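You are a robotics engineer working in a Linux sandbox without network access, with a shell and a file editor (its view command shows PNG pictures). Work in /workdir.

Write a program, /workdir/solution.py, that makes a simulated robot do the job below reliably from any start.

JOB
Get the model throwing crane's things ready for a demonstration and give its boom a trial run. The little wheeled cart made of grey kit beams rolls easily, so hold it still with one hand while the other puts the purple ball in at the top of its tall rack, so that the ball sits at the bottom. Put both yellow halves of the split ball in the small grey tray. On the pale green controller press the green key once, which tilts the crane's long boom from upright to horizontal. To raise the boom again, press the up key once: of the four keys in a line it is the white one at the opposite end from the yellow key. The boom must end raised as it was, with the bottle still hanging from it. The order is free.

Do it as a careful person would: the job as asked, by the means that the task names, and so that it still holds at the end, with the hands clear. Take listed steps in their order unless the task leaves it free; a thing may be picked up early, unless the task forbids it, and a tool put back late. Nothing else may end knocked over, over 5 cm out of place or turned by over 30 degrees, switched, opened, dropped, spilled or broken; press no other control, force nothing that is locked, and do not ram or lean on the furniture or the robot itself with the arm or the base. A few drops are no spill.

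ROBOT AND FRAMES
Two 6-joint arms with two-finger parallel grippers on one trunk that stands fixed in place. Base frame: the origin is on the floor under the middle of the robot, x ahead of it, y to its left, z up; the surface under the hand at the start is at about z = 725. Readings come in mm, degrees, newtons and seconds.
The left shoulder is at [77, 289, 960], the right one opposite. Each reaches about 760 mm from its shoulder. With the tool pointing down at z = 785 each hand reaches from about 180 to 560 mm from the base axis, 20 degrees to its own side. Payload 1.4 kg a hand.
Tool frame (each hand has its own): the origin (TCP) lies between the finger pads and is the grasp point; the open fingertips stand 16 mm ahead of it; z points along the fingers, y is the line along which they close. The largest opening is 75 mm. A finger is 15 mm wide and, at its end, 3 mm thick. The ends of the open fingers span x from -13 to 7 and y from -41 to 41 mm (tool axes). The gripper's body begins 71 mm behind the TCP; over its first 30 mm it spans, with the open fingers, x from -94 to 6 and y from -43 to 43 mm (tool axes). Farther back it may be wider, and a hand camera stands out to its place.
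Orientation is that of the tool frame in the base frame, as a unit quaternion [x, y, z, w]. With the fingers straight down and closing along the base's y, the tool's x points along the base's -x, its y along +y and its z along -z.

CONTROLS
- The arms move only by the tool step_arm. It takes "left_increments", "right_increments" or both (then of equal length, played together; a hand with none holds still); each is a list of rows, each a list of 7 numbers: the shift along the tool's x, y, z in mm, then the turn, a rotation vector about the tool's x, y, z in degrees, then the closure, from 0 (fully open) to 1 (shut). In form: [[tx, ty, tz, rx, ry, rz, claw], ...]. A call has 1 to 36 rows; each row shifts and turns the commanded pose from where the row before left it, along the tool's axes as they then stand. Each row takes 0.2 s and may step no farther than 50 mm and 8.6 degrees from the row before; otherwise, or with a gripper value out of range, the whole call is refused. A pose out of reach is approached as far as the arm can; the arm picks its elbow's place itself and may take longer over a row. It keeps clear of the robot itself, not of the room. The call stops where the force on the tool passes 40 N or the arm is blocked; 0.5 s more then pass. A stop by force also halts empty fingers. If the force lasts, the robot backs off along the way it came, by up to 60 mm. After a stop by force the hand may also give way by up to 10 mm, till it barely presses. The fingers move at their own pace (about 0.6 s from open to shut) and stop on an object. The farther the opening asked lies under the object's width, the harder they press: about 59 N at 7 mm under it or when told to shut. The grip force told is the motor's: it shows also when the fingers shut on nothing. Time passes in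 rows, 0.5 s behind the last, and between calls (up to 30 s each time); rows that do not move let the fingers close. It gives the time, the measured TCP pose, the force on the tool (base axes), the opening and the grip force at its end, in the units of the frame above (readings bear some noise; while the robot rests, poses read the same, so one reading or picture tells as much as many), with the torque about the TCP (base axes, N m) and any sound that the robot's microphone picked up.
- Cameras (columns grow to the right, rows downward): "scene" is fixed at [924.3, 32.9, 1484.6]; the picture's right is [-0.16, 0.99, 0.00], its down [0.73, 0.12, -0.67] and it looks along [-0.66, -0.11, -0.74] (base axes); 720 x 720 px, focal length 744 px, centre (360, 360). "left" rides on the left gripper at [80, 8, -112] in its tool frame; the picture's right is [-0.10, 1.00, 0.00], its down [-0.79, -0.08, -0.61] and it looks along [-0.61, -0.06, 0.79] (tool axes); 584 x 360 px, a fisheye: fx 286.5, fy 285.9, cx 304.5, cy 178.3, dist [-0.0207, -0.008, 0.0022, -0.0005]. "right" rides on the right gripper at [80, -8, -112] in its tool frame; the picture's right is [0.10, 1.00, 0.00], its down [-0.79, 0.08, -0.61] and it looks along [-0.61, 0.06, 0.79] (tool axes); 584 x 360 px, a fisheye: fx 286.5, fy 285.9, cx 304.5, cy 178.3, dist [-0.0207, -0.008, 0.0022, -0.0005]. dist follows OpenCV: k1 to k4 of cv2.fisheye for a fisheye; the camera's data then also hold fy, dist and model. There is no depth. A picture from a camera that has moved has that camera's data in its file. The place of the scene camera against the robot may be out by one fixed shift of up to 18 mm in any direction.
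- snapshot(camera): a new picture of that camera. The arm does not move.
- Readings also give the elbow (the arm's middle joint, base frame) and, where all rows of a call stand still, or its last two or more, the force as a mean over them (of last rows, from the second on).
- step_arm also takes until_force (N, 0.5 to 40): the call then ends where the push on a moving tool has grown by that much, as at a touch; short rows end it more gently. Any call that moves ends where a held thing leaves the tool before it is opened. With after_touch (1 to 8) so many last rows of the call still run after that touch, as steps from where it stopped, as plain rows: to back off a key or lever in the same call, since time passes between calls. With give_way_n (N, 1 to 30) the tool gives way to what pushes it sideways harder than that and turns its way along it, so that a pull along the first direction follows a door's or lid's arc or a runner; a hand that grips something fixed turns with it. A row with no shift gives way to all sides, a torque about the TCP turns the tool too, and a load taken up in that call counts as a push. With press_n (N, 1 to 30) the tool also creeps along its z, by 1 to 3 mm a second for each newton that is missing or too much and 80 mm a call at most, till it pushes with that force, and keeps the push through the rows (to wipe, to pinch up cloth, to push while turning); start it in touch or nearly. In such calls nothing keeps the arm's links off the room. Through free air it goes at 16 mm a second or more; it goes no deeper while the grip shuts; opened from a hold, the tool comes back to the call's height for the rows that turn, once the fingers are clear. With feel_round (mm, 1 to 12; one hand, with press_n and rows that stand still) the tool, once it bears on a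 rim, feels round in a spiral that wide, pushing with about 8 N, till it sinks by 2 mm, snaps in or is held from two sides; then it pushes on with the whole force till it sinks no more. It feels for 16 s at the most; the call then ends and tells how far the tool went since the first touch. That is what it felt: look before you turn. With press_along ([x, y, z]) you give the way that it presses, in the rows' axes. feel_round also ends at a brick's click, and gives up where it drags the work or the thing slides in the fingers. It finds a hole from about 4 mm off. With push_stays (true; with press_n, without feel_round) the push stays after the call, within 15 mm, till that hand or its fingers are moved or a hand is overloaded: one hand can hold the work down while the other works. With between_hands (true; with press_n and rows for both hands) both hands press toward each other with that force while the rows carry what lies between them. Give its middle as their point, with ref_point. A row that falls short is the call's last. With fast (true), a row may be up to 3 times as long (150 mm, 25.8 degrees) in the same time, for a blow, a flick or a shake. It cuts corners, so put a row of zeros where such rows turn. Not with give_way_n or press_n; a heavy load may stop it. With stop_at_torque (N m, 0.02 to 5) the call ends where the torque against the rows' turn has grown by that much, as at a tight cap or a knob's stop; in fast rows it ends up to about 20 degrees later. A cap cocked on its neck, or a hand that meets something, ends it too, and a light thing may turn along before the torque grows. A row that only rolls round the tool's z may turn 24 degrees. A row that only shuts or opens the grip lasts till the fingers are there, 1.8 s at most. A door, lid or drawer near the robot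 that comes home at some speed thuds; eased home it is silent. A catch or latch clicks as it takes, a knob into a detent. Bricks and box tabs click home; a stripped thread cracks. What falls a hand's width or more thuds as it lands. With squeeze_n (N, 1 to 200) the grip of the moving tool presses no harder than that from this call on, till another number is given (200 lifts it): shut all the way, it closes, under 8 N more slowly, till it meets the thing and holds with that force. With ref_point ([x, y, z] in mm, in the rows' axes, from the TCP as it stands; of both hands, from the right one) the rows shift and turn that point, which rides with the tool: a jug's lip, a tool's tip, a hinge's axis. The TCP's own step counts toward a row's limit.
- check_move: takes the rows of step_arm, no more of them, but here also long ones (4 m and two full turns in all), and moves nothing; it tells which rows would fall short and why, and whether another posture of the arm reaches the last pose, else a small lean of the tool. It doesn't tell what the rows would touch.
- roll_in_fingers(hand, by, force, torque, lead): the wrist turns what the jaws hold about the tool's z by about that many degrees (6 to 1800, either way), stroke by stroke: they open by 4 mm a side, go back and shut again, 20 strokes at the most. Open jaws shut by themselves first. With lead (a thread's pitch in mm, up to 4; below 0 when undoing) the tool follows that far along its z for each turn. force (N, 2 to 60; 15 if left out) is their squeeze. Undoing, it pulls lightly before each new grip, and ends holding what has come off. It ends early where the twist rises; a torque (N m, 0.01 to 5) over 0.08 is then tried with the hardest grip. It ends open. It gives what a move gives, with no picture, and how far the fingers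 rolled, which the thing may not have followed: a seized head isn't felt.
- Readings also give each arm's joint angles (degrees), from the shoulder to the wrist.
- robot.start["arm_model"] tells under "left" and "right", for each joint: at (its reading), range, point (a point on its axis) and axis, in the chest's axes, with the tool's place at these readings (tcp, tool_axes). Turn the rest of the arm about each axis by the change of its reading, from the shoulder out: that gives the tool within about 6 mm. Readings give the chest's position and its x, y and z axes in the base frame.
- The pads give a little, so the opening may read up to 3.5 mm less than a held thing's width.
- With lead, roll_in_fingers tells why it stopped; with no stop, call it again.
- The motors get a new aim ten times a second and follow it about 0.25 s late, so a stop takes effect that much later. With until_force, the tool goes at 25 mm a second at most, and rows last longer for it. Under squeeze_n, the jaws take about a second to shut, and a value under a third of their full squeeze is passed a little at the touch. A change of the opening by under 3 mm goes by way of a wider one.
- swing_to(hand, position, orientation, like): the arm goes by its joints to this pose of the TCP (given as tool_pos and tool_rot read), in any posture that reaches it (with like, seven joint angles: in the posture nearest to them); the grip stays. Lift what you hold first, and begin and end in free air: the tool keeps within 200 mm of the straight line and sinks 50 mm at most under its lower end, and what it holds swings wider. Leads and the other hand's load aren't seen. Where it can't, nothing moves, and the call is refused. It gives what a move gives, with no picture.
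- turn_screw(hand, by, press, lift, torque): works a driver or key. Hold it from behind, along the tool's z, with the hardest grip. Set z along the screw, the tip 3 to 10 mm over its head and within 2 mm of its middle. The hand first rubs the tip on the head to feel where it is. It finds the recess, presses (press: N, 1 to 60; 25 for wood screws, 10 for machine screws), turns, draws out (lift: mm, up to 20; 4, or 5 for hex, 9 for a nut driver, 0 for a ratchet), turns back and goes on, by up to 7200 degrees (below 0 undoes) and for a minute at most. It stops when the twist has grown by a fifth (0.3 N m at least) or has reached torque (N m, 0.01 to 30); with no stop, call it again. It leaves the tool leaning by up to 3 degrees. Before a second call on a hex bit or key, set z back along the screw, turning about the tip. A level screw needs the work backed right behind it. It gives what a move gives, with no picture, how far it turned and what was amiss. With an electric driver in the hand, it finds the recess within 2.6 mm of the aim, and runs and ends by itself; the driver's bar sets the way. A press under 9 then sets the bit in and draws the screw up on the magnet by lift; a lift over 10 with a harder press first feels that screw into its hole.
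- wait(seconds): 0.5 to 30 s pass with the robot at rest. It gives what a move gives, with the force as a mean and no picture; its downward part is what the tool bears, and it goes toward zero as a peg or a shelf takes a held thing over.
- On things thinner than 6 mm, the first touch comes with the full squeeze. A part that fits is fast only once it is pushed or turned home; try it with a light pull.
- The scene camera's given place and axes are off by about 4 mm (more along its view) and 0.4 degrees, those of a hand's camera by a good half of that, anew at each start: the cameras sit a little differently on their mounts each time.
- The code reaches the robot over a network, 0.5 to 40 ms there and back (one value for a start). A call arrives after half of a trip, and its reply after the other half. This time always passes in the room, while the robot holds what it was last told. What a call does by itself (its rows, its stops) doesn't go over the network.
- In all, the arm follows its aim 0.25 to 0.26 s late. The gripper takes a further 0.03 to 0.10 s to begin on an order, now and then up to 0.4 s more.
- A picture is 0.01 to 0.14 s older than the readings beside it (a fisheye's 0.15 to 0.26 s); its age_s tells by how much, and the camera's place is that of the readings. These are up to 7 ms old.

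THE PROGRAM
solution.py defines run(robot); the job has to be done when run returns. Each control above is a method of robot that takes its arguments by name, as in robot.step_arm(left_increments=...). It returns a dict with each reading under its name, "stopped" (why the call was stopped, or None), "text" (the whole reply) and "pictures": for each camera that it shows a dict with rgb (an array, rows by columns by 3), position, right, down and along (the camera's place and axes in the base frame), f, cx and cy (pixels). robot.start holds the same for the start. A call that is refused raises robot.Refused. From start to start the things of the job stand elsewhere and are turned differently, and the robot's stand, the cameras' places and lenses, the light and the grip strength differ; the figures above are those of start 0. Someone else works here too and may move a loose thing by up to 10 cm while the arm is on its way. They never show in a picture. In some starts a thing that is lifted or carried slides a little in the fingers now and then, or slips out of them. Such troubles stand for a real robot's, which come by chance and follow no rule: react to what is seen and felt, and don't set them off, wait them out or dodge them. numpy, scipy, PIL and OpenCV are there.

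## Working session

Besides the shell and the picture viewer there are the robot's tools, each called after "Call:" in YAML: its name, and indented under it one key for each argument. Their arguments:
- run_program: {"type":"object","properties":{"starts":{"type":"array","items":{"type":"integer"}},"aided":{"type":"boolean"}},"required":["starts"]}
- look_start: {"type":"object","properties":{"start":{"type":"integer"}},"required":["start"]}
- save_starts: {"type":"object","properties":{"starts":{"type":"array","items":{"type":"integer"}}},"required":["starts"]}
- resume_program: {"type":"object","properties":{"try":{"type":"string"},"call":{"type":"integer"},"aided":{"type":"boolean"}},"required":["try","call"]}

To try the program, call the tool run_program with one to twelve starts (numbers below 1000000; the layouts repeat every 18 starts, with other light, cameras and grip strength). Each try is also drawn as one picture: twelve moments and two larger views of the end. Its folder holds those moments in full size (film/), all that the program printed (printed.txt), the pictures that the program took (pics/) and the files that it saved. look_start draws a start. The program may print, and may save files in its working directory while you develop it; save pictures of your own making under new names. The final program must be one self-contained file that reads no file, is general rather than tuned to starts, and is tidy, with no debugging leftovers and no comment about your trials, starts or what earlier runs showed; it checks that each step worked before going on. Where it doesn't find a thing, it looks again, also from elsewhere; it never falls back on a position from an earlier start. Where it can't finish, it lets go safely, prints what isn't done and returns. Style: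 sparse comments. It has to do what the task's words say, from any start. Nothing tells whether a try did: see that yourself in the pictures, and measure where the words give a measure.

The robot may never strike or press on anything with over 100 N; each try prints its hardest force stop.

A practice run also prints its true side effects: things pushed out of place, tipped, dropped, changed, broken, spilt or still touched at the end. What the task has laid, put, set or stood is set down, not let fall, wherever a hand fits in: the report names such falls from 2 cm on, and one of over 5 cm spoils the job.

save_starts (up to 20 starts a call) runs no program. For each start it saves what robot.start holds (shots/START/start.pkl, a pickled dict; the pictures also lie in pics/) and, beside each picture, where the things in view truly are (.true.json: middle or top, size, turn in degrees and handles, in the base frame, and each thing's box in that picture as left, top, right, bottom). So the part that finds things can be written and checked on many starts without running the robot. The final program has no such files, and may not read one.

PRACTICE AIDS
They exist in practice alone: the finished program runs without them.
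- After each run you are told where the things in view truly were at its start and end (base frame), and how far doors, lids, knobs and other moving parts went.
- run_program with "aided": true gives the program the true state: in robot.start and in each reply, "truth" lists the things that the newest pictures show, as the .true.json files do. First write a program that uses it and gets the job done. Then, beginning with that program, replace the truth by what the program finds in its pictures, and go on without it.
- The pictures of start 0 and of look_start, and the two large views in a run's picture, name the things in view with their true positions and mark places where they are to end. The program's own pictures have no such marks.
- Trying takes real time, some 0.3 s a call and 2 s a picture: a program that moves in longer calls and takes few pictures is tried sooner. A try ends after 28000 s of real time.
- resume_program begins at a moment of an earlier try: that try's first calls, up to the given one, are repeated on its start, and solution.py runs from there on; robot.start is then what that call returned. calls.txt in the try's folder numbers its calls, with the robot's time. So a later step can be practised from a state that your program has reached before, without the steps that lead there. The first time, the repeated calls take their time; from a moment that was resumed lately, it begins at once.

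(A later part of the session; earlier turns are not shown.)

```bash
cd /workdir; python -m py_compile solution.py && echo compiled; grep -n "#" solution.py | head -60; echo ---; grep -n -E "open\(|pickle|truth|imwrite|\.save\(|np\.load|import " solution.py; echo ---; sed -n 1,420p solution.py
```

```text
compiled
25:# ---------------------------------------------------------------- geometry
106:# ---------------------------------------------------------------- seeing
570:# ---------------------------------------------------------------- arms
576:# Spheres (x, y, z, radius) in the tool frame; a finger's y counts from its pad.
585:# Edges of the open left gripper that its camera sees; the right one is its mirror image.
688:        # The elbow takes the share of the stroke that brings its slant nearest to the wanted one.
749:        # At the goal the aim is true at the fingertips, and less so the farther back a part lies.
849:            # A large offset is the cameras' disagreement only if it comes again after a new survey.
869:        # The command is left where the hand is, lest the joints slip towards it when the fingers move.
886:        # After a stop the commanded pose is only roughly known; a swing to a given pose settles it.
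954:# ---------------------------------------------------------------- the bench
1098:    # Each of these returns whether the view has shown its thing, and else where a closer look is worth while.
1128:# ---------------------------------------------------------------- ways to reach things
1217:# ---------------------------------------------------------------- the job
1329:    # The joints stick, so a miss is mended by making the whole approach again.
1370:        # A key that has clicked is pressed again only if the display says that it did not take.
1426:    # The second round finds each thing done, or does it again.
---
6:import copy
7:import itertools
8:from functools import partial
10:import cv2
11:import numpy as np
12:from scipy import ndimage
13:from scipy.optimize import least_squares
14:from scipy.spatial.transform import Rotation
---
"""Loads the ball cart, clears the split ball into the tray and gives the crane's boom a trial run.

Lengths are in mm and angles in degrees. The scene camera gives the rough layout; every grasp and
key press is then aimed with the hand's own camera, since the arm's readings are a few degrees off.
"""
import copy
import itertools
from functools import partial

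import cv2
import numpy as np
from scipy import ndimage
from scipy.optimize import least_squares
from scipy.spatial.transform import Rotation

TABLE = 725.0
RADIUS = 26.0
UP = np.array([0.0, 0.0, 1.0])


class Trouble(Exception):
    """A step did not work."""


# ---------------------------------------------------------------- geometry

def unit(v):
    v = np.asarray(v, float)
    return v / np.linalg.norm(v, axis=-1, keepdims=True)


def turn(rotvec):
    return Rotation.from_rotvec(rotvec, degrees=True).as_matrix()


def rotvec(matrix):
    return Rotation.from_matrix(matrix).as_rotvec(degrees=True)


def bearing(v):
    return float(np.degrees(np.arctan2(v[1], v[0])))


def wrap(angle, period=360.0):
    return (angle + period / 2) % period - period / 2


def eased(count):
    """Shares of a way that start and end slowly."""
    return (1 - np.cos(np.pi * (np.arange(1, count + 1) / count) ** 0.85)) / 2


def aim(heading, tilt, roll):
    """Tool axes: fingers down, tilted towards the heading, then rolled about themselves."""
    return turn([0, 0, heading]) @ turn([0, -tilt, 0]) @ np.diag([-1.0, 1, -1]) @ turn([0, 0, roll])


class Pose:
    def __init__(self, p, R=None):
        self.p = np.array(p, float)
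        self.R = np.eye(3) if R is None else np.array(R, float)

    @classmethod
    def flat(cls, x, y, yaw):
        return cls([x, y, TABLE], turn([0, 0, yaw]))

    @property
    def yaw(self):
        return bearing(self.R[:, 0])

    def __call__(self, points):
        return np.asarray(points, float) @ self.R.T + self.p

    def __matmul__(self, other):
        return Pose(self(other.p), self.R @ other.R)

    def inverse(self):
        return Pose(-self.p @ self.R, self.R.T)

    def shifted(self, by):
        return Pose(self.p + by, self.R)


class Box:
    """An obstacle: a box in a frame, grown by a margin."""

    def __init__(self, frame, low, high, margin=0.0):
        low, high = np.array(low, float), np.array(high, float)
        self.pose = frame @ Pose((low + high) / 2)
        self.half = (high - low) / 2
        self.margin = margin

    @classmethod
    def rod(cls, a, b, radius):
        along = np.asarray(b, float) - a
        frame = Pose(a, Rotation.align_vectors([along + 1e-9], [UP])[0].as_matrix())
        return cls(frame, (0, 0, 0), (0, 0, np.linalg.norm(along)), radius)

    def distance(self, points):
        d = np.abs((points - self.pose.p) @ self.pose.R) - self.half
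        outside = np.maximum(d, 0)
        inside = np.minimum(np.maximum(np.maximum(d[..., 0], d[..., 1]), d[..., 2]), 0)
        return np.sqrt(np.einsum("...i,...i->...", outside, outside)) + inside - self.margin


# ---------------------------------------------------------------- seeing

X, Y, Z = np.eye(3)
BENCH_COLOUR = (62, 60, 56)
SPOTS = np.array(list(itertools.product((330, 480, 630), (-300, -150, 0, 150, 300))))
SIGNS = np.array(list(itertools.product((-1, 1), repeat=3)))


class View:
    """A picture and its camera."""

    def __init__(self, picture):
        self.rgb = picture["rgb"]
        axes = np.array([picture["right"], picture["down"], picture["along"]]).T
        self.pose = Pose(picture["position"], Rotation.from_matrix(axes).as_matrix())
        self.focal = np.array([picture["f"], picture.get("fy", picture["f"])])
        self.centre = np.array([picture["cx"], picture["cy"]]) - 0.5
        self.dist = picture.get("dist")
        self.free = np.ones(self.rgb.shape[:2], np.uint8)
        self.layers = {}
        self.slack = (40, 40, 8, 0.05, 0.05, 15) if self.dist is None else (40, 40, 20, 3, 3, 15)
        if self.dist is not None:
            rows, columns = np.indices(self.free.shape)
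            self.free[np.hypot(columns - self.centre[0], rows - self.centre[1]) > 1.03 * self.focal[0]] = 0

    def _stretch(self, angle):
        return np.polyval([*self.dist[::-1], 1], angle ** 2)

    def project(self, points):
        v = (np.asarray(points, float) - self.pose.p) @ self.pose.R
        if self.dist is None:
            return self.centre + self.focal * v[..., :2] / np.maximum(v[..., 2:], 1)
        off = np.linalg.norm(v[..., :2], axis=-1, keepdims=True) + 1e-9
        angle = np.minimum(np.arctan2(off, v[..., 2:]), 1.7)
        return self.centre + self.focal * v[..., :2] / off * angle * self._stretch(angle)

    def rays(self, pixels):
        v = (np.asarray(pixels, float) - self.centre) / self.focal
        off = np.linalg.norm(v, axis=-1, keepdims=True) + 1e-9
        angle = np.arctan(off) if self.dist is None else off / self._stretch(off / self._stretch(off / self._stretch(off)))
        return np.concatenate([v / off * np.sin(angle), np.cos(angle)], -1) @ self.pose.R.T

    def at_height(self, pixels, z):
        rays = self.rays(pixels)
        return self.pose.p + rays * (z - self.pose.p[2]) / rays[..., 2:]

    def sample(self, image, points):
        return lookup(image, self.project(points))

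    def layer(self, sigma):
        """The picture's contrast at one scale, with its slopes down and to the right."""
        if sigma not in self.layers:
            seen = contrast(self.rgb, self.free, sigma)
            self.layers[sigma] = (seen, *np.gradient(seen, axis=(0, 1)))
        return self.layers[sigma]

    def without(self, mask):
        view = copy.copy(self)
        view.free, view.layers = self.free * ~ndimage.binary_dilation(mask, iterations=3), {}
        return view

    def hide_ball(self, centre, radius):
        self.hide(centre + radius * unit([v for v in itertools.product((-1, 0, 1), repeat=3) if any(v)]))

    def hide(self, corners):
        """Marks what lies behind a convex body as not to be used."""
        share = np.linspace(0, 0.5, 3)[:, None, None, None]
        points = (corners[:, None] * share + corners[None] * (1 - share)).reshape(-1, 3)
        cv2.fillConvexPoly(self.free, cv2.convexHull(self.project(points).round().astype(np.int32)), 0)


def lookup(image, pixels):
    flat = np.asarray(pixels, np.float32).reshape(-1, 2)
    padded = np.zeros((-(-len(flat) // 256) * 256, 2), np.float32)
    padded[:len(flat)] = flat
    values = cv2.remap(image, padded.reshape(-1, 256, 2), None, cv2.INTER_LINEAR)
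    return values.reshape(-1, *image.shape[2:])[:len(flat)].reshape(pixels.shape[:-1] + image.shape[2:])


def blur(image, sigma):
    return cv2.GaussianBlur(image, (0, 0), sigma).reshape(image.shape)


def contrast(rgb, free, sigma):
    """Local contrast at one scale, which light and colour cast hardly change."""
    weight = free.astype(np.float32)[..., None]
    logs = np.log(rgb.astype(np.float32) + 25) * weight
    band = blur(logs, sigma) / (blur(weight, sigma) + 1e-4) - blur(logs, 2.5 * sigma) / (blur(weight, 2.5 * sigma) + 1e-4)
    power = blur((band ** 2).mean(2, keepdims=True) * weight, 4 * sigma) / (blur(weight, 4 * sigma) + 1e-4)
    return band / np.sqrt(power + 0.03 ** 2) * weight


class Part:
    """A rounded rectangle with a thickness; paint may colour its two flat faces."""

    def __init__(self, colour, centre, size, corner, along=X, face=Z, paint=None):
        self.colour, self.half, self.corner, self.paint = np.array(colour, float), np.array(size) / 2, corner, paint
        self.pose = Pose(centre, np.array([along, np.cross(face, along), face]).T)

    def meet(self, eye, rays):
        """Distances, normals and colours where rays from the eye enter the part."""
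        o, d = (eye - self.pose.p) @ self.pose.R, rays @ self.pose.R + 1e-9
        middle, reach = -o / d, self.half / np.abs(d)
        near, far = middle - reach, middle + reach
        core, flat = self.half[:2] - self.corner + 1e-3, d[:, :2]
        square = (flat ** 2).sum(1)
        ends = []
        for t, sign in ((near[:, :2].max(1), -1), (far[:, :2].min(1), 1)):
            at = o[:2] + flat * t[:, None]
            rel = o[:2] - np.sign(at) * core
            b = (rel * flat).sum(1)
            root = np.sqrt(np.maximum(0, b ** 2 - square * ((rel ** 2).sum(1) - self.corner ** 2)))
            ends.append(np.where((np.abs(at) > core).all(1), (sign * root - b) / square, t))
        t = np.maximum(ends[0], near[:, 2])
        hit = np.flatnonzero((t > 0) & (t < np.minimum(ends[1], far[:, 2]) - 1e-3))
        t, d, on_face = t[hit], d[hit], (near[:, 2] > ends[0])[hit]
        at = o + d * t[:, None]
        side = np.c_[at[:, :2] - np.clip(at[:, :2], -core, core), np.full(len(t), 1e-6)]
        normal = unit(np.where(on_face[:, None], -np.sign(d[:, 2:]) * Z, side))
        colour = np.tile(self.colour, (len(t), 1))
        if self.paint and on_face.any():
            colour[on_face] = self.paint(self, at[on_face], d[on_face])
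        return hit, t, normal @ self.pose.R.T, colour


def holes(part, at, direction):
    end = part.half[0] - part.corner
    offset = np.c_[wrap(at[:, 0] + end, end / round(end / 4.9) * 2), at[:, 1]]
    through = offset + direction[:, :2] * 2 * part.half[2] / np.abs(direction[:, 2:])
    inside = np.linalg.norm(offset, axis=1, keepdims=True) < 2.7
    clear = np.linalg.norm(through, axis=1, keepdims=True) < 2.5
    return np.where(inside, np.where(clear, BENCH_COLOUR, part.colour * 0.48), part.colour)


def beam(colour, a, b, face):
    along = np.subtract(b, a)
    face = unit(face - unit(along) * (face @ unit(along)))
    return Part(colour, np.add(a, b) / 2, (np.linalg.norm(along) + 9.4, 9.4, 7.8), 4.7, unit(along), face, holes)


class Model:
    """The look of a thing, in a frame that stands on the bench; a match of sure or more is the thing."""

    def __init__(self, name, parts, sure, grain=1.3, period=360):
        self.name, self.parts, self.sure, self.grain, self.period = name, parts, sure, grain, period
        self.corners = np.vstack([part.pose(SIGNS * part.half) for part in parts])
        self.middle = self.corners.mean(0)

    def render(self, pose, eye, rays):
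        """Colours along the rays, which rays meet the thing, and the point of it that each shows or passes."""
        shape = rays.shape[:2]
        eye, rays = pose.inverse()(eye), rays.reshape(-1, 3) @ pose.R
        depth, image = np.full(len(rays), np.inf), np.tile(np.float32(BENCH_COLOUR), (len(rays), 1))
        for part in self.parts:
            towards = part.pose.p - eye
            cone = np.sqrt(max(0, 1 - (part.half @ part.half) / (towards @ towards)))
            near = np.flatnonzero(rays @ unit(towards) > cone - (cone == 0))
            hit, t, normal, colour = part.meet(eye, rays[near])
            front = t < depth[near[hit]]
            index = near[hit[front]]
            depth[index] = t[front]
            image[index] = colour[front] * (0.72 + 0.28 * normal[front, 2:])
        mask = np.isfinite(depth).reshape(shape)
        gap, nearest = ndimage.distance_transform_edt(~mask, return_indices=True)
        depth = np.where(mask.any(), depth.reshape(shape)[tuple(nearest)], 1.0)
        return image.reshape(*shape, 3), gap if mask.any() else gap + 1e3, eye + rays.reshape(*shape, 3) * depth[..., None]

    def expect(self, view, pose, sigma):
        """Points of the thing that the view should show, with their contrast."""
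        step = 2 if sigma > 1.9 else 1
        box, pad = view.project(pose(self.corners)), 5 * sigma
        low = np.maximum(box.min(0) - pad, 0).astype(int)
        high = np.minimum(box.max(0) + pad, view.free.shape[::-1]).astype(int)
        if (high - low).min() < 12:
            return np.zeros((0, 3)), np.zeros((0, 3))
        pixels = np.stack(np.meshgrid(np.arange(low[0], high[0], step), np.arange(low[1], high[1], step)), -1)
        image, gap, points = self.render(pose, view.pose.p, view.rays(pixels))
        free = view.free[pixels[..., 1], pixels[..., 0]]
        wanted = contrast(image, free, sigma / step)
        use = (gap <= 1.5 * sigma / step + 1) & (free > 0)
        thin = max(1, int(use.sum()) // 9000)
        return points[use][::thin], wanted[use][::thin]

    def fit(self, view, guess, sigmas, slack=(20, 20, 20, 4, 4, 4), start=None):
        """Refines a pose, coarse to fine; slack is how far it may be off. Returns it with its match, 0 to 1."""
        pose, match, slack = start or guess, 0.0, np.array(slack, float)
        for sigma in sigmas:
            points, wanted = self.expect(view, pose, sigma)
            if len(points) < 200:
                return pose, 0.0
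            seen, slope_y, slope_x = view.layer(sigma)
            for _ in range(7):
                pivot, room = pose(self.middle), pose(points)
                pixels = view.project(room)
                moves = [room + 0.1 * a for a in (X, Y, Z)] + [room + np.cross(np.radians(0.1) * a, room - pivot) for a in (X, Y, Z)]
                flow = np.stack([view.project(m) - pixels for m in moves], -1) * 10
                J = lookup(slope_x, pixels)[..., None] * flow[:, None, 0] + lookup(slope_y, pixels)[..., None] * flow[:, None, 1]
                found = lookup(seen, pixels)
                match = float((found * wanted).sum() / np.sqrt((found ** 2).sum() * (wanted ** 2).sum() + 1e-9))
                error = wanted * max(match, 0.6) - found
                weight = 40 / len(points) / (1 + (error ** 2).mean(1, keepdims=True))
                JW = (J * weight[..., None]).reshape(-1, 6).T
                drift = np.r_[pivot - guess(self.middle), rotvec(pose.R @ guess.R.T)]
                step = 1.5 * np.linalg.solve(JW @ J.reshape(-1, 6) + np.diag(0.2 / slack ** 2),
                                             JW @ error.ravel() - 0.2 * drift / slack ** 2)
                spin = turn(step[3:])
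                pose = Pose(pivot + step[:3] + spin @ (pose.p - pivot), spin @ pose.R)
        return pose, match

    def track(self, view, guess, reach=48):
        """Finds the thing near where it is expected in a hand camera's picture."""
        points, wanted = self.expect(view, guess, 2.5)
        if len(points) < 200:
            return guess, 0.0
        stamp = np.zeros((*view.free.shape, 3), np.float32)
        u, v = np.clip(view.project(guess(points)).round().astype(int), 0, np.array(view.free.shape[::-1]) - 1).T
        stamp[v, u] = wanted
        seen = np.pad(view.layer(2.5)[0], ((reach, reach), (reach, reach), (0, 0)))
        scores = cv2.matchTemplate(seen, stamp, cv2.TM_CCORR)
        middle = np.array([u.mean(), v.mean()])
        fits = []
        for row, column in peaks(scores, 3, 9):
            swing = Rotation.align_vectors([view.rays(middle + [column - reach, row - reach])], [view.rays(middle)])[0]
            start = Pose(view.pose.p + swing.apply(guess.p - view.pose.p), swing.as_matrix() @ guess.R)
            fits.append(self.fit(view, guess, (4, 2.5), start=start))
        return self.fit(view, guess, (2, 1.3, 1.3), start=max(fits, key=lambda f: f[1])[0])

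    def search(self, view, spot):
        """Finds the thing, turned any way, on the stretch of bench around a spot."""
        cell, side, turns = 2.5, 56, np.arange(0, self.period, 8 * self.grain)
        level = self.corners[self.corners[:, 2] < 85].mean(0)
        span = np.arange(-side - 46, side + 47) * cell
        grid = np.stack(np.meshgrid(span + spot[0], span + spot[1], [TABLE + level[2]]), -1)[:, :, 0]
        seen = contrast(view.sample(view.rgb, grid), view.sample(view.free, grid), self.grain)
        power, spot = (seen ** 2).sum(2), grid.mean((0, 1))
        rays = unit(spot + grid[:2 * side + 1, :2 * side + 1] - grid[side, side] - view.pose.p)
        scores = []
        for yaw in turns:
            pose = Pose(spot - turn([0, 0, yaw]) @ level, turn([0, 0, yaw]))
            image, gap, points = self.render(pose, view.pose.p, rays)
            use = ((gap < 3) & (points[..., 2] < 85)).astype(np.float32)
            stamp = contrast(image, np.ones_like(use), self.grain) * use[..., None]
            energy = cv2.matchTemplate(power, use, cv2.TM_CCORR) + 0.3 * use.sum()
            scores.append(cv2.matchTemplate(seen, stamp, cv2.TM_CCORR) / np.sqrt(energy * (stamp ** 2).sum() + 1e-3))
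        fits = []
        for k, row, column in peaks(np.array(scores), 4, (3, 9, 9)):
            R = turn([0, 0, turns[k]])
            guess = Pose(grid[row + side, column + side] - R @ level, R)
            fits.append(self.fit(view, guess, (4, 4, 2.5, 2) if self.grain > 1 else (2, 1.3), view.slack))
        return self.stand(view, max(fits, key=lambda f: f[1] * self.shown(view, f[0]))[0])

    def locate(self, view, last=None):
        """The thing's place, or None if it isn't seen. Where it last stood, a part of it is enough."""
        fits = [self.stand(view, last)] if last else []
        for spot in sorted(SPOTS, key=lambda spot: np.linalg.norm(spot - (last.p[:2] if last else SPOTS.mean(0)))):
            if any(match > self.sure + 0.04 for _, match in fits):
                break
            fits.append(self.search(view, spot))
        for place, match in sorted(fits, key=lambda fit: -fit[1]):
            stayed = last and np.linalg.norm(place.p - last.p) < 40 and abs(wrap(place.yaw - last.yaw, self.period)) < 10
            if match > self.sure * (0.7 if stayed else 1):
                return place
        return None

    def shown(self, view, pose):
        return view.sample(view.free, pose(self.corners)).mean() ** 0.5

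    def stand(self, view, guess):
        """Refines the place of the thing standing on the bench; returns it with its match."""
        pose, match = self.fit(view, guess, (2, 1.3, 1.0), view.slack)
        upright = Rotation.align_vectors([UP], [pose.R[:, 2]])[0].as_matrix()
        eye, R = view.pose.p, turn([0, 0, bearing(upright @ pose.R[:, 0])])
        ray = upright @ (pose(self.middle) - eye)
        middle = eye + ray * (TABLE + self.middle[2] - eye[2]) / ray[2]
        return Pose(middle - R @ self.middle, R), match * self.shown(view, pose)


def peaks(scores, count, apart):
    found = np.argwhere(scores == ndimage.maximum_filter(scores, apart))
    return found[np.argsort(-scores[tuple(found.T)])[:count]]



PURPLE, GOLD = (112, 148, 70), (14, 33, 140)


class Round:
    """The ball (opens 0) or a half of the split one that opens up (1) or down (-1)."""

    def __init__(self, centre, opens, support):
        self.centre, self.opens, self.support = centre, opens, support
        self.name, self.colour = ("half", GOLD) if opens else ("ball", PURPLE)
        self.in_tool = np.array([2.0, 0, 16] if opens < 0 else [-6.0, 0, 1])

    @property
    def middle(self):
        return self.centre - 0.35 * RADIUS * self.opens * UP


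def coloured(view, colour):
    """The pixels of a colour, given as lowest hue, highest hue and least saturation."""
    hue, saturation, value = cv2.split(cv2.cvtColor(blur(view.rgb, 0.7), cv2.COLOR_RGB2HSV))
    chroma = saturation.astype(np.float32) * value * ((hue >= colour[0]) & (hue <= colour[1]))
    least = np.maximum(255 * 14, 0.25 * cv2.dilate(chroma, np.ones((41, 41))))
    sure = ((saturation > colour[2]) & (chroma > least)).astype(np.uint8)
    edge = chroma > 0.45 * cv2.dilate(chroma, np.ones((5, 5)))
    mask = cv2.erode(sure, np.ones((3, 3))) | (cv2.dilate(sure, np.ones((3, 3))) & edge)
    return ndimage.binary_fill_holes(mask) & (view.free > 0)


def view_for(model, view):
    """The view without what the model does not know of: the halves in the tray."""
    return view.without(coloured(view, GOLD)) if model is TRAY else view
```

```bash
cd /workdir; sed -n 420,900p solution.py
```

```text
def fit_round(view, outline, start, opens, spread):
    """Fits a ball (opens is zero) or a half that opens that way to an outline; returns its centre and support."""
    rays, eye = view.rays(outline), view.pose.p
    pixel = np.linalg.norm(start - eye) / view.focal[0]

    def miss(x):
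        towards, axis = x[:3] - eye, turn([x[3], x[4], 0]) @ opens
        nearest = rays * (rays @ towards)[:, None] - towards
        on_rim = np.linalg.norm(rays * (towards @ axis / (rays @ axis + 1e-9))[:, None] - towards, axis=1)
        gap = np.linalg.norm(nearest, axis=1)
        return (gap - RADIUS * np.where(nearest @ axis > 0, gap / on_rim, 1)) / pixel + 0.5

    x = first = np.r_[start, 0, 0]
    for scale in (4, 1.5, 0.8):
        def cost(x):
            return np.r_[np.sqrt(40 / len(rays)) * scale * np.arctan(miss(x) / scale), (x - first) / spread]
        x = least_squares(cost, x, x_scale=[1, 1, 1, 3, 3], max_nfev=15).x
    girth = 5.6 * RADIUS * view.focal[0] / np.linalg.norm(x[:3] - eye)
    return x[:3], (np.abs(miss(x)) < 1.3).sum() / girth


def outlines(view, mask):
    contours = cv2.findContours(mask.astype(np.uint8), cv2.RETR_EXTERNAL, cv2.CHAIN_APPROX_NONE)[0]
    points = np.vstack([np.zeros((0, 2), int)] + [c[:, 0] for c in contours if len(c) > 20])
    inner = cv2.erode(view.free, np.ones((5, 5)), borderValue=0)
    return points[inner[points[:, 1], points[:, 0]] > 0]


def find_rounds(view, colour, ways, expected=()):
    """The balls or half balls of a colour on the bench, best first."""
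    mask = coloured(view, colour)
    depth, points, found = ndimage.distance_transform_edt(mask), outlines(view, mask), []
    starts = [(centre, opens) for centre in expected for opens in ways]
    for (row, column), opens in itertools.product(peaks(depth, 12, 15), ways):
        start = view.at_height([column, row], TABLE + RADIUS * (0.3 if opens < 0 else 1))
        size = RADIUS * view.focal[0] / np.linalg.norm(start - view.pose.p)
        if view.rays([column, row])[2] < -0.2 and depth[row, column] > 0.3 * size:
            starts.append((np.r_[start[:2], TABLE + RADIUS * (opens >= 0)], opens))
    for start, opens in starts:
        size = RADIUS * view.focal[0] / np.linalg.norm(start - view.pose.p)
        near = points[np.linalg.norm(points - view.project(start + 0.3 * RADIUS * (opens < 0) * UP), axis=1) < 1.8 * size]
        if len(near) > 1.5 * size:
            centre, support = fit_round(view, near, start, opens * UP, (60, 60, 1 if view.dist is None else 8, 3.5, 3.5))
            found.append((support - 0.1 * (opens < 0) - 0.1 * (abs(centre[2] - start[2]) / 15) ** 2, centre, opens))
    kept = []
    for support, centre, opens in sorted(found, key=lambda f: -f[0]):
        ray = unit(centre - 0.35 * RADIUS * opens * UP - view.pose.p)
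        apart = all(np.linalg.norm(np.cross(ray, other.middle - view.pose.p)) > 0.8 * RADIUS for other in kept)
        if support > 0.35 and apart and np.abs(centre[:2] - [520, 0]).max() < 520:
            kept.append(Round(centre, opens, support))
    return kept

GREY, BLUE, BLACK, IVORY, PALE = (158, 168, 158), (74, 90, 96), (42, 41, 41), (225, 217, 195), (200, 205, 175)
WHITE, GREEN, YELLOW, TEAL, STEEL = (225, 225, 220), (70, 180, 95), (225, 185, 45), (65, 135, 120), (100, 100, 98)


def hub(colour, radius):
    def paint(part, at, direction):
        return np.where(np.linalg.norm(at[:, :2], axis=1, keepdims=True) < radius, colour, part.colour)
    return paint


def wheel(x, y, diameter, width, colour, radius):
    return Part(BLACK, (x, y, diameter / 2), (diameter, diameter, width), diameter / 2, Y, X, hub(colour, radius))


def well(part, at, direction):
    """The inside of the tray, as seen through its top."""
    core = part.half[:2] - part.corner
    rim = np.linalg.norm(np.maximum(np.abs(at[:, :2]) - core, 0), axis=1, keepdims=True) > part.corner - 2.6
    floor = at[:, :2] + direction[:, :2] * 30 / np.abs(direction[:, 2:])
    wall = np.linalg.norm(np.maximum(np.abs(floor) - core + 3, 0), axis=1, keepdims=True) > part.corner - 3
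    return part.colour * np.where(rim, 1, np.where(wall, 0.57, 0.65))


CART_BEAMS = [
    (GREY, (33, 39, 156.5), (-45, 39, 156.5), Y), (GREY, (33, 40, 109), (-45.5, 40, 109), Y),
    (IVORY, (15, 31, 170), (15, 31, 52), Y), (IVORY, (-15.5, 30.5, 170), (-15.5, 31.5, 52), Y),
    (BLACK, (-47.5, 32, 155.5), (-50.5, -26, 155.5), X), (BLUE, (-47.5, 33, 108.5), (-50.5, -25, 108.5), X),
    (BLACK, (37, 32, 155.5), (40, -26, 155.5), X), (BLUE, (37, 33, 108.5), (40, -25, 108.5), X),
    (GREY, (-54.5, -35, 158), (-54.5, -27, 12.5), X), (GREY, (44, -35, 158.5), (38.5, -28, 13), X),
    (GREY, (-49, -34.5, 156.5), (30, -34.5, 156.5), Z), (GREY, (-49.5, -33.5, 109), (29.5, -33.5, 109), Z),
    (GREY, (-51, 41.5, 57), (-51, -21.5, 39), X), (GREY, (39, 41.5, 57), (39, -21.5, 39), X),
    (GREY, (-51.5, 71.5, 28), (-51.5, -20, 28), X), (GREY, (39, 71.5, 28), (39, -20, 28), X),
    (BLUE, (-51.5, -35.5, 12), (-51, -60, 10), X), (BLUE, (39, -35, 11.5), (39, -60.5, 9.5), X),
    (BLACK, (-33, -2, 125), (-33, 1, 50), X), (BLACK, (35.5, -2.5, 164.5), (32.5, 0.5, 49.5), X),
    (BLUE, (43, -23, 208), (43, -22, 149), X), (GREY, (43, -4, 194), (46, -3, 108), X),
    (BLACK, (32, -29, 54), (-34, -29, 54), Z)]
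CART = Model("cart", [beam(*b) for b in CART_BEAMS] + [
    Part(PALE, (-7, 62, 45), (72, 44, 50), 5), Part(WHITE, (-6.5, 64.4, 71), (11, 11, 4), 1.5),
    Part(BLACK, (-6.5, 0, 43), (84, 60, 4), 1), Part((255, 255, 255), (1, -42.5, 23.5), (9, 9, 4), 4.5, X, Y),
    wheel(-73, 44, 56, 20, BLUE, 19), wheel(60, 44, 56, 20, BLUE, 19),
    wheel(-59, -62.5, 22, 7, IVORY, 6), wheel(47, -62.5, 22, 7, IVORY, 6)], 0.33)

UP_KEY, GREEN_KEY = np.array([-39.6, -11, 47.3]), np.array([-13.5, -11, 47.3])
DISPLAY = np.array([18.5, 21.2, 44.0])
SQUARE, ARROW = np.array([(-1, -1), (1, -1), (1, 1), (-1, 1)]), np.array([(-4, -3), (4, -3), (0, 4)])
STAR = [(r * np.sin(a), r * np.cos(a)) for r, a in zip([4.4, 1.8] * 5, np.radians(range(0, 360, 36)))]
KEYS = [(UP_KEY[:2], WHITE, ARROW), (GREEN_KEY[:2], GREEN, SQUARE * [4.2, 1.1]), ((12.6, -11), WHITE, -ARROW),
        ((38.7, -11), YELLOW, STAR), ((-40, 20.2), WHITE, SQUARE * [4, 0.5])]


def lettering(word, width, height):
    """A word's ink, 0 to 1, filling so many pixels."""
    image = np.zeros((120, 500), np.uint8)
    cv2.putText(image, word, (20, 100), cv2.FONT_HERSHEY_SIMPLEX, 3, 255, 12)
    x, y, w, h = cv2.boundingRect(image)
    return cv2.resize(image[y:y + h, x:x + w], (width, height), interpolation=cv2.INTER_AREA) / np.float32(255)


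def draw_panel():
    """The controller's top, four pixels to the millimetre."""
    image = np.full((400, 480, 3), PALE, np.float32)
    shapes = [(TEAL, DISPLAY[:2], SQUARE * [29.1, 13.5]), ((160, 170, 148), DISPLAY[:2], SQUARE * [25.9, 10.3])]
    for centre, colour, sign in KEYS:
        shapes += [(colour, centre, SQUARE * 6.5), (BLACK, centre, sign)]
    for colour, centre, outline in shapes:
        cv2.fillPoly(image, [np.int32(np.add(outline, centre) * [4, -4] + [240, 200])], colour)
    for word, left, right in (("UP", 56, 108), ("LEVEL", 130, 242), ("ARM", 256, 328), ("THROW", 340, 444)):
        image[294:319, left:right] *= 1 - 0.5 * lettering(word, right - left, 25)[..., None]
    return image


def panel(part, at, direction):
    return lookup(PANEL, part.pose(at)[:, :2] * [4, -4] + [240, 200])


PANEL, SOCKET = draw_panel(), (66, 66, 66)
CONTROLLER = Model("controller", [
    Part(PALE, (0.2, 0.2, 23.5), (108, 77.8, 38.6), 1.3), Part(PALE, (0.2, 0.2, 42), (105.8, 75.6, 4), 3, paint=panel),
    Part((144, 148, 126), (34.7, -38.7, 32.3), (23, 0.4, 10), 0.1), Part(SOCKET, (-43, -38.7, 14.7), (11.8, 0.4, 13), 0.1),
    *(Part(SOCKET, (-53.7, y, 12.9), (3, 10, 12.8), 0.1) for y in (-19.3, 0.5, 20.3)),
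    *(Part((95, 116, 124), (x, y, 5.9), (38.2, 9, 7.8), 4.5) for x in (-29.5, 29.5) for y in (-40.1, 40.3)),
    *(Part(colour, (*centre, 45.3), (12.1, 12.1, 4), 1.2, paint=panel) for centre, colour, _ in KEYS)], 0.49)
TRAY = Model("tray", [Part(STEEL, (0, 0, 34.2), (140, 85, 1.6), 12, paint=well),
                      Part(BENCH_COLOUR, (0, 0, 17), (138, 83, 33), 11)], 0.5, 0.8, 180)
WORDS = {word: blur(-np.pad(lettering(word, width, 22), 2), 1.3) for word, width in (("UP", 40), ("LEVEL", 84))}


def read_display(view, controller):
    """The word on the controller's display, or None."""
    controller, _ = CONTROLLER.fit(view, controller, (2, 1.3, 1.0), view.slack)
    spots = controller(DISPLAY + np.stack(np.meshgrid(np.arange(-26, 26, 0.5), np.arange(9, -9, -0.5), [0]), -1)[:, :, 0])
    text = blur(view.sample(view.rgb, spots).astype(np.float32).mean(2), 0.8)
    scores = {word: cv2.matchTemplate(text[:, :stamp.shape[1] + 16], stamp, cv2.TM_CCOEFF_NORMED).max()
              for word, stamp in WORDS.items()}
    word = max(scores, key=scores.get)
    return word if scores[word] > 0.6 else None

# ---------------------------------------------------------------- arms

JOINTS = [0, 1, 3, 4, 5, 6]
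TOO_HARD = 40
SLANT = np.radians(26.5)
FINGERTIP = np.array([0.0, 0.0, 16.0])
# Spheres (x, y, z, radius) in the tool frame; a finger's y counts from its pad.
FINGER = np.array([(-3, 1, 11, 5), (3, 1, 11, 5), (2, 2, -2, 5), (-13, 2, 0, 5), (1, 4, -16, 7), (-24, 4, -14, 7),
                   (-2, 8, -36, 10), (-38, 7, -31, 9), (-54, 10, -48, 11), (-6, 13, -62, 14), (-38, 13, -62, 14),
                   (-66, 13, -64, 13), (-85, 12, -69, 12)], float)
FINGER_CORNERS = np.array([(8, -1, 17), (8, 4, 17), (-9, -1, 17), (-9, 4, 17), (8, -1, -70), (8, 27, -57), (8, 27, -70),
                           (-94, -1, -62), (-94, 25, -62)], float)
PALM = np.array([(x, y, -85, 18) for x in (-10, -43, -76) for y in (-34, 0, 34)]
                + [(-43, 0, z, 32) for z in (-115, -145, -175)]
                + [(x, 0, -123, 11) for x in (5, 30, 55)] + [(84, 0, -123, 22)], float)
# Edges of the open left gripper that its camera sees; the right one is its mirror image.
GRIPPER_EDGES = [
    [(7, 39.3, 12.2), (7, 44.8, -14), (7, 59.2, -48.5), (7, 60, -69.1), (7, 31.7, -69.4)],
    [(7, -40.2, 12), (7, -44.3, -11.9), (7, -62.2, -55.1), (7, -62, -62.2), (7, -41.9, -62.2)],
    [(-7.9, 37.5, 13.2), (-38.8, 37.5, -34.5)], [(-5.4, -37.5, 14.5), (-48.1, -37.5, -45.6)],
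    [(7, 25.2, -63.9), (7, 1.9, -65), (7, 2.5, -76.6)],
    [(7, -22.7, -77.8), (7, 23.7, -77.9)], [(7, -22.2, -81), (7, 24, -81)]]


def find_mount(view, tool, side):
    """Where the camera truly sits in the tool frame, from the open gripper's edges in its picture."""
    ends = np.array([pair for line in GRIPPER_EDGES for pair in zip(line, line[1:])]) * [1, 1 if side == "left" else -1, 1]
    points = tool(np.linspace(ends[:, 0], ends[:, 1], 14))
    across = unit(view.project(points[2:]) - view.project(points[:-2]))[..., ::-1] * [1, -1]
    grey, shift = np.log(view.rgb.astype(np.float32).mean(2) + 10), np.zeros(3)
    for sigma, step, count in ((1.6, 0.7, 12), (1.0, 0.2, 5)):
        slopes = np.dstack(np.gradient(blur(grey, sigma))[::-1])

        def fit(shifts):
            found = view.sample(slopes, points[1:-1] - shifts[:, None, None])
            return np.tanh(np.abs((found * across).sum(-1)) / 0.03).mean((1, 2))

        shifts = shift + step * np.array(list(itertools.product(range(-count, count + 1), repeat=3)))
        scores = np.concatenate([fit(part) for part in np.array_split(shifts, 25)]) - 5e-4 * (shifts ** 2).sum(1)
        shift = shifts[np.argmax(scores)]
    return tool.inverse() @ view.pose.shifted(shift)


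class Kinematics:
    """One arm's chain, for whole batches of postures."""

    def __init__(self, start, side):
        model = start["arm_model"][side]
        chest = Pose(start["chest position"], np.array(start["chest axes"]).T)
        self.rest = np.array(model["at"])[JOINTS]
        self.limits = np.array(model["range"])[JOINTS]
        self.points = chest(np.array(model["point"])[JOINTS])
        self.axes = unit(np.array(model["axis"])[JOINTS] @ chest.R.T)
        self.tool = chest @ Pose(model["tcp"], Rotation.from_matrix(np.array(model["tool_axes"]).T).as_matrix())
        _, shoulder, elbow, wrist, motor, _ = self.points
        centre = self.tool([-43, 0, -167])
        self.links = [(1, np.linspace(shoulder, elbow, 4)[1:], 42), (2, np.linspace(elbow, wrist, 7)[1:], 40),
                      (3, np.linspace(wrist, centre, 3)[1:2], 38),
                      (3, centre + np.outer([36, 64], unit(motor - centre)), 36)]

    def chain(self, q):
        R, t, frames = np.tile(np.eye(3), (len(q), 1, 1)), np.zeros((len(q), 3)), []
        for i in range(6):
            step = turn(np.outer(q[:, i] - self.rest[i], self.axes[i]))
            t = t + np.einsum("nij,nj->ni", R, self.points[i] - step @ self.points[i])
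            R = R @ step
            frames.append((R, t))
        return frames, R @ self.tool.p + t, R @ self.tool.R

    def solve(self, p, R, seed):
        """Postures for tool poses, and how far (degrees) each is from a joint's end; -1 if out of reach."""
        q = np.array(np.broadcast_to(seed, (len(p), 6)), float)
        for _ in range(25):
            frames, at, axes = self.chain(q)
            error = np.hstack([p - at, 200 * np.radians(rotvec(R @ axes.transpose(0, 2, 1)))])
            spins = np.stack([F @ a for (F, _), a in zip(frames, self.axes)], 1)
            pivots = np.stack([F @ c + t for (F, t), c in zip(frames, self.points)], 1)
            J = np.concatenate([np.cross(spins, at[:, None] - pivots), 200 * spins], 2)
            step = np.degrees(np.linalg.solve(J @ J.transpose(0, 2, 1) + 25 * np.eye(6), J @ error[..., None]))[..., 0]
            q = np.clip(q + step / np.maximum(1, np.abs(step).max(1, keepdims=True) / 20), *self.limits.T)
        return q, np.where(np.linalg.norm(error, axis=1) < 1, self.slack(q), -1)

    def slack(self, q):
        room = np.minimum(q - self.limits[:, 0], self.limits[:, 1] - q)
        return (room - [0, 0, 0, 0, 8, 0]).min(-1)

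    def spheres(self, q, opening, load=None):
        frames, p, R = self.chain(q)
        hand = [PALM] + [(FINGER + [0, opening / 2, 0, 0]) * [1, side, 1, 1] for side in (-1, 1)]
        hand = np.vstack(hand if load is None else hand + [np.r_[load.in_tool, RADIUS]])
        centres, radii = [hand[:, :3] @ R.transpose(0, 2, 1) + p[:, None]], [hand[:, 3]]
        for link, points, radius in self.links:
            F, t = frames[link]
            centres.append(points @ F.transpose(0, 2, 1) + t[:, None])
            radii.append(np.full(len(points), radius))
        return np.concatenate(centres, 1), np.concatenate(radii)


class Plan:
    """A stand-off pose with its posture, and the goal that is approached from there."""

    def __init__(self, cost, above, goal, posture):
        self.cost, self.above, self.goal, self.posture = cost, above, goal, posture

    def turned(self, spin, about):
        swing = Pose(about - spin @ about, spin)
        return Plan(self.cost, swing @ self.above, swing @ self.goal, self.posture)


class Stroke:
    """A fingertip's way down along which the soft joints yield, so that pressing on neither slides nor bounces it."""

    def __init__(self, arm, pose):
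        self.kin = arm.kin
        self.posture = arm.kin.solve(pose.p[None], pose.R[None], arm.joints)[0]
        _, p, R = arm.kin.chain(self.posture + np.vstack([np.zeros(6), 0.1 * np.eye(6)]))
        tips = p + R @ FINGERTIP
        J = (tips[1:] - tips[0]) / 0.1
        # The elbow takes the share of the stroke that brings its slant nearest to the wanted one.
        rates = -J[:, 2] * [(1, 1, elbow, 2, 0, 0) for elbow in np.linspace(0.6, 2, 15)]
        rates /= np.linalg.norm(rates @ J, axis=1)[:, None]
        self.rates = rates[np.argmin(np.abs(rates @ J[:, 2] + np.cos(SLANT)))]
        self.way = self.rates @ J

    def poses(self, start, lengths):
        _, p, R = self.kin.chain(self.posture + np.outer([0, *lengths], self.rates))
        origin = start @ Pose(p[0], R[0]).inverse()
        return [origin @ Pose(a, b) for a, b in zip(p[1:], R[1:])]


class Arm:
    def __init__(self, cell, side):
        self.cell, self.side = cell, side
        self.kin = Kinematics(cell.robot.start, side)
        self.command, self.adrift = self.pose, False
        self.mount = find_mount(View(cell.robot.start["pictures"][side]), self.pose, side)
        self.claw = 0.0
        self.load = self.picked = self.way_out = None
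        self.misfit = np.zeros(3)

    def read(self, name):
        return self.cell.readings[f"{self.side}_{name}"]

    @property
    def pose(self):
        return Pose(self.read("tool_pos"), Rotation.from_quat(self.read("tool_rot")).as_matrix())

    @property
    def joints(self):
        return np.array(self.read("joint angles"))[JOINTS]

    @property
    def opening(self):
        return self.read("gripper_width")

    def heading_to(self, point):
        return bearing(point - self.kin.points[0])

    def outline(self):
        """The arm as obstacles for the other one."""
        frames, p, R = self.kin.chain(self.joints[None])
        tool = Pose(p[0], R[0])
        elbow, wrist, motor = (frames[i][0][0] @ self.kin.points[i] + frames[i][1][0] for i in (2, 3, 4))
        y = self.opening / 2
        return [Box.rod(self.kin.points[0], elbow, 50), Box.rod(elbow, wrist, 50),
                Box.rod(wrist, tool([-43, 0, -110]), 45), Box.rod(motor, motor, 62),
                Box(tool, (-94, -y - 27, -100), (7, y + 27, -50), 5), Box(tool, (-65, -y - 15, -50), (7, y + 15, -15), 5),
                Box(tool, (-35, -y - 5, -15), (7, y + 5, 16), 5), Box.rod(tool([0, 0, -123]), tool([84, 0, -123]), 25)]

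    def clearance(self, q, obstacles, opening=None):
        centres, radii = self.kin.spheres(q, self.opening if opening is None else opening, self.load)
        return np.stack([(box.distance(centres) - radii).min(1) for box in obstacles], 1)

    def choose(self, options, obstacles, opening, touched=(), loaded=True):
        """The best of several (cost, stand-off, goal) by reach and room; only the goal may be close to what is touched."""
        poses = [pose for option in options for pose in option[1:]]
        p = np.array([pose.p for pose in poses])
        q, slack = self.kin.solve(p, np.array([pose.R for pose in poses]), self.kin.rest)
        centres, radii = self.kin.spheres(q, opening, self.load if loaded else None)
        # At the goal the aim is true at the fingertips, and less so the farther back a part lies.
        wanted = np.minimum(30, 2 + 0.15 * np.linalg.norm(centres - p[:, None], axis=2))
        wanted[::2] = 40
        lack = np.stack([np.maximum(0, 1 - (box.distance(centres) - radii) / wanted).max(1)
                         for box in [*touched, *obstacles]], 1)
        lack[1::2, :len(touched)] = 0
        cost = (8 * lack ** 2 + 30 * np.maximum(0, lack - 1)).sum(1)
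        cost += 4 * np.maximum(0, 1 - slack / 18) ** 2 + 1e3 * (slack < 3) + (np.maximum(0, 68 - q[:, 2]) / 14) ** 3
        cost = cost.reshape(-1, 2).max(1) + [option[0] for option in options]
        best = int(np.argmin(cost))
        return Plan(cost[best], *options[best][1:], q[2 * best])

    def route(self, goal, obstacles, wanted=50.0):
        """A short joint path to a posture that keeps its distance from the obstacles."""
        start = self.joints
        s = np.linspace(0, 1, 25)[:, None]
        straight = start + s * (goal - start)
        bends = np.hstack([np.sin(np.pi * s), np.sin(2 * np.pi * s)])
        ends = np.minimum(self.clearance(straight[[0, -1]], obstacles), wanted)
        fade = np.minimum(1, 5 * s)
        needed = np.minimum(ends[0] + (wanted - ends[0]) * fade, ends[1] + (wanted - ends[1]) * fade[::-1])

        def rate(shapes):
            paths = straight + bends @ shapes
            room = self.clearance(paths.reshape(-1, 6), obstacles).reshape(len(paths), len(s), -1)
            cost = (np.maximum(0, needed - room) ** 2).sum((1, 2)) * 0.2
            cost += (np.maximum(0, 5 - self.kin.slack(paths[:, 1:-1])) ** 2).sum(1) * 5
            cost += np.linalg.norm(np.diff(paths, axis=1) * [2, 2, 1.5, 1, 1, 0.5], axis=2).sum(1)
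            return cost, paths, (room - np.minimum(ends.min(0), 4)).min((1, 2)), (needed - room).max((1, 2))

        random = np.random.default_rng(0)
        best, spread = np.zeros((2, 6)), np.array([[14, 18, 18, 22, 22, 25], [7, 9, 9, 11, 11, 12.0]])
        _, paths, safe, short = rate(best[None])
        pick = 0
        for _ in range(0 if short[0] < 4 else 9):
            shapes = np.concatenate([best[None], best + spread * random.standard_normal((70, 2, 6))])
            cost, paths, safe, short = rate(shapes)
            pick = int(np.argmin(cost))
            best, spread = shapes[pick], spread * 0.72
        if safe[pick] < -6:
            raise Trouble("no clear way there")
        return paths[pick]

    def play(self, poses, stride=28.0, rest=0, **options):
        """Commands the tool through the poses, then lets it rest for some rows."""
        rows, at = [], self.command
        for pose in poses:
            shift, spin = pose.p - at.p, rotvec(at.R.T @ pose.R)
            n = int(max(1, np.ceil(np.linalg.norm(shift) / stride), np.ceil(np.linalg.norm(spin) / 7)))
            for _ in range(n):
                rows.append([*map(float, shift / n @ at.R), *map(float, spin / n), self.claw])
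                at = Pose(at.p + shift / n, at.R @ turn(spin / n))
        rows += [[0.0] * 6 + [self.claw]] * rest
        for i in range(0, len(rows), 36):
            stopped = self.cell.step(**{f"{self.side}_increments": rows[i:i + 36]}, **options)
            if stopped or "out of reach" in self.cell.readings["text"]:
                self.cell.wait(1)
                self.command, self.adrift = self.pose, True
                raise Trouble(f"the {self.side} arm stopped short: {stopped or 'out of reach'}")
        self.command = at
        for arm in self.cell.arms:
            if arm.load and not arm.holds():
                raise Trouble(f"the {arm.load.name} slipped")

    def glide(self, goal, stride=11.0):
        """Goes straight to a pose, easing in and out, since the arm swings past an abrupt stop."""
        start, spin = self.command, rotvec(self.command.R.T @ goal.R)
        n = int(max(np.linalg.norm(goal.p - start.p) / stride, np.linalg.norm(spin) / 4)) + 3
        self.play([Pose(start.p + s * (goal.p - start.p), start.R @ turn(s * spin)) for s in eased(n)], rest=1)

    def move(self, goal, within):
        """Goes to a pose and takes out the lag of the soft joints."""
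        self.glide(goal.shifted(np.clip(self.command.p - self.pose.p, -8, 8)))
        for _ in range(4):
            miss = goal.p - self.pose.p
            if np.linalg.norm(miss) < within or np.linalg.norm(self.command.p + miss - goal.p) > 22:
                break
            self.glide(self.command.shifted(miss))

    def travel(self, posture):
        self.back_out()
        if np.abs(posture - self.joints).max() < 3:
            return
        path = self.route(posture, self.cell.obstacles(self))
        _, p, R = self.kin.chain(path)
        pace = np.maximum(np.linalg.norm(np.diff(p, axis=0), axis=1) / 26,
                          np.linalg.norm(rotvec(R[:-1].transpose(0, 2, 1) @ R[1:]), axis=1) / 6.5)
        pace = np.r_[0, np.cumsum(pace + 1e-6)]
        n = int(np.ceil(pace[-1])) + 2
        marks = np.r_[0.4, np.arange(1, n - 1), n - 1.4, n - 1] / (n - 1) * pace[-1]
        _, p, R = self.kin.chain(np.stack([np.interp(marks, pace, joint) for joint in path.T], 1))
        self.play([Pose(a, b) for a, b in zip(p, R)], stride=40, rest=3)

    def arrive(self, plan, target):
        """Goes to the stand-off and makes sure that the target is still where the plan has it."""
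        if plan.cost > TOO_HARD:
            raise Trouble(f"the {self.side} hand cannot get at the {target.name}")
        self.travel(plan.posture)
        for _ in range(3):
            offset = target.sight(self.look())
            # A large offset is the cameras' disagreement only if it comes again after a new survey.
            if np.linalg.norm(offset[:2]) > 28 and np.linalg.norm(offset - self.misfit) > 14:
                self.misfit = offset
                raise Trouble(f"the {target.name} is not where it was")
            if np.linalg.norm(plan.above.p + offset - self.pose.p) < 16:
                break
            self.move(plan.above.shifted(offset), within=6)

    def aim_anew(self, target):
        before = target.offset
        if np.linalg.norm(target.sight(self.look()) - before) > 16:
            raise Trouble(f"the {target.name} has shifted")

    def close_in(self, plan, target, stages, within=2.0):
        """Nears the goal in stages, each a share of the stand-off, and aims anew between them."""
        for i, stage in enumerate(stages):
            if i:
                self.aim_anew(target)
            self.way_out = plan.above.shifted(target.offset)
            self.move(plan.goal.shifted(target.offset + stage * (plan.above.p - plan.goal.p)), within)
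        # The command is left where the hand is, lest the joints slip towards it when the fingers move.
        self.play([self.pose], rest=1)
        self.cell.recentre(target.offset)

    def back_out(self):
        pose, self.way_out = self.way_out, None
        if pose is not None:
            self.glide(pose, stride=16)

    def park(self):
        sign = 1 if self.side == "left" else -1
        options = []
        for x, y, heading in itertools.product((200, 230, 260), (170, 200, 230), (-20, 0, 20)):
            pose = Pose([x, sign * y, 1015], aim(heading, 18, 0))
            options.append(((abs(x - 230) + abs(y - 230) + abs(heading)) / 200, pose, pose))
        plan = self.choose(options, self.cell.obstacles(self, but=["arm"]), 75)
        self.travel(plan.posture)
        # After a stop the commanded pose is only roughly known; a swing to a given pose settles it.
        if self.adrift:
            self.adrift = False
            self.cell.readings = self.cell.robot.swing_to(
                hand=self.side, position=plan.goal.p.tolist(), like=list(self.read("joint angles")),
                orientation=Rotation.from_matrix(plan.goal.R).as_quat().tolist())
            self.command = plan.goal

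    def grip(self, opening, squeeze=None):
        self.claw = float(np.clip(1 - opening / 75, 0, 1))
        self.play([], rest=3, **({} if squeeze is None else {"squeeze_n": squeeze}))

    def holds(self):
        return self.opening > 40
```

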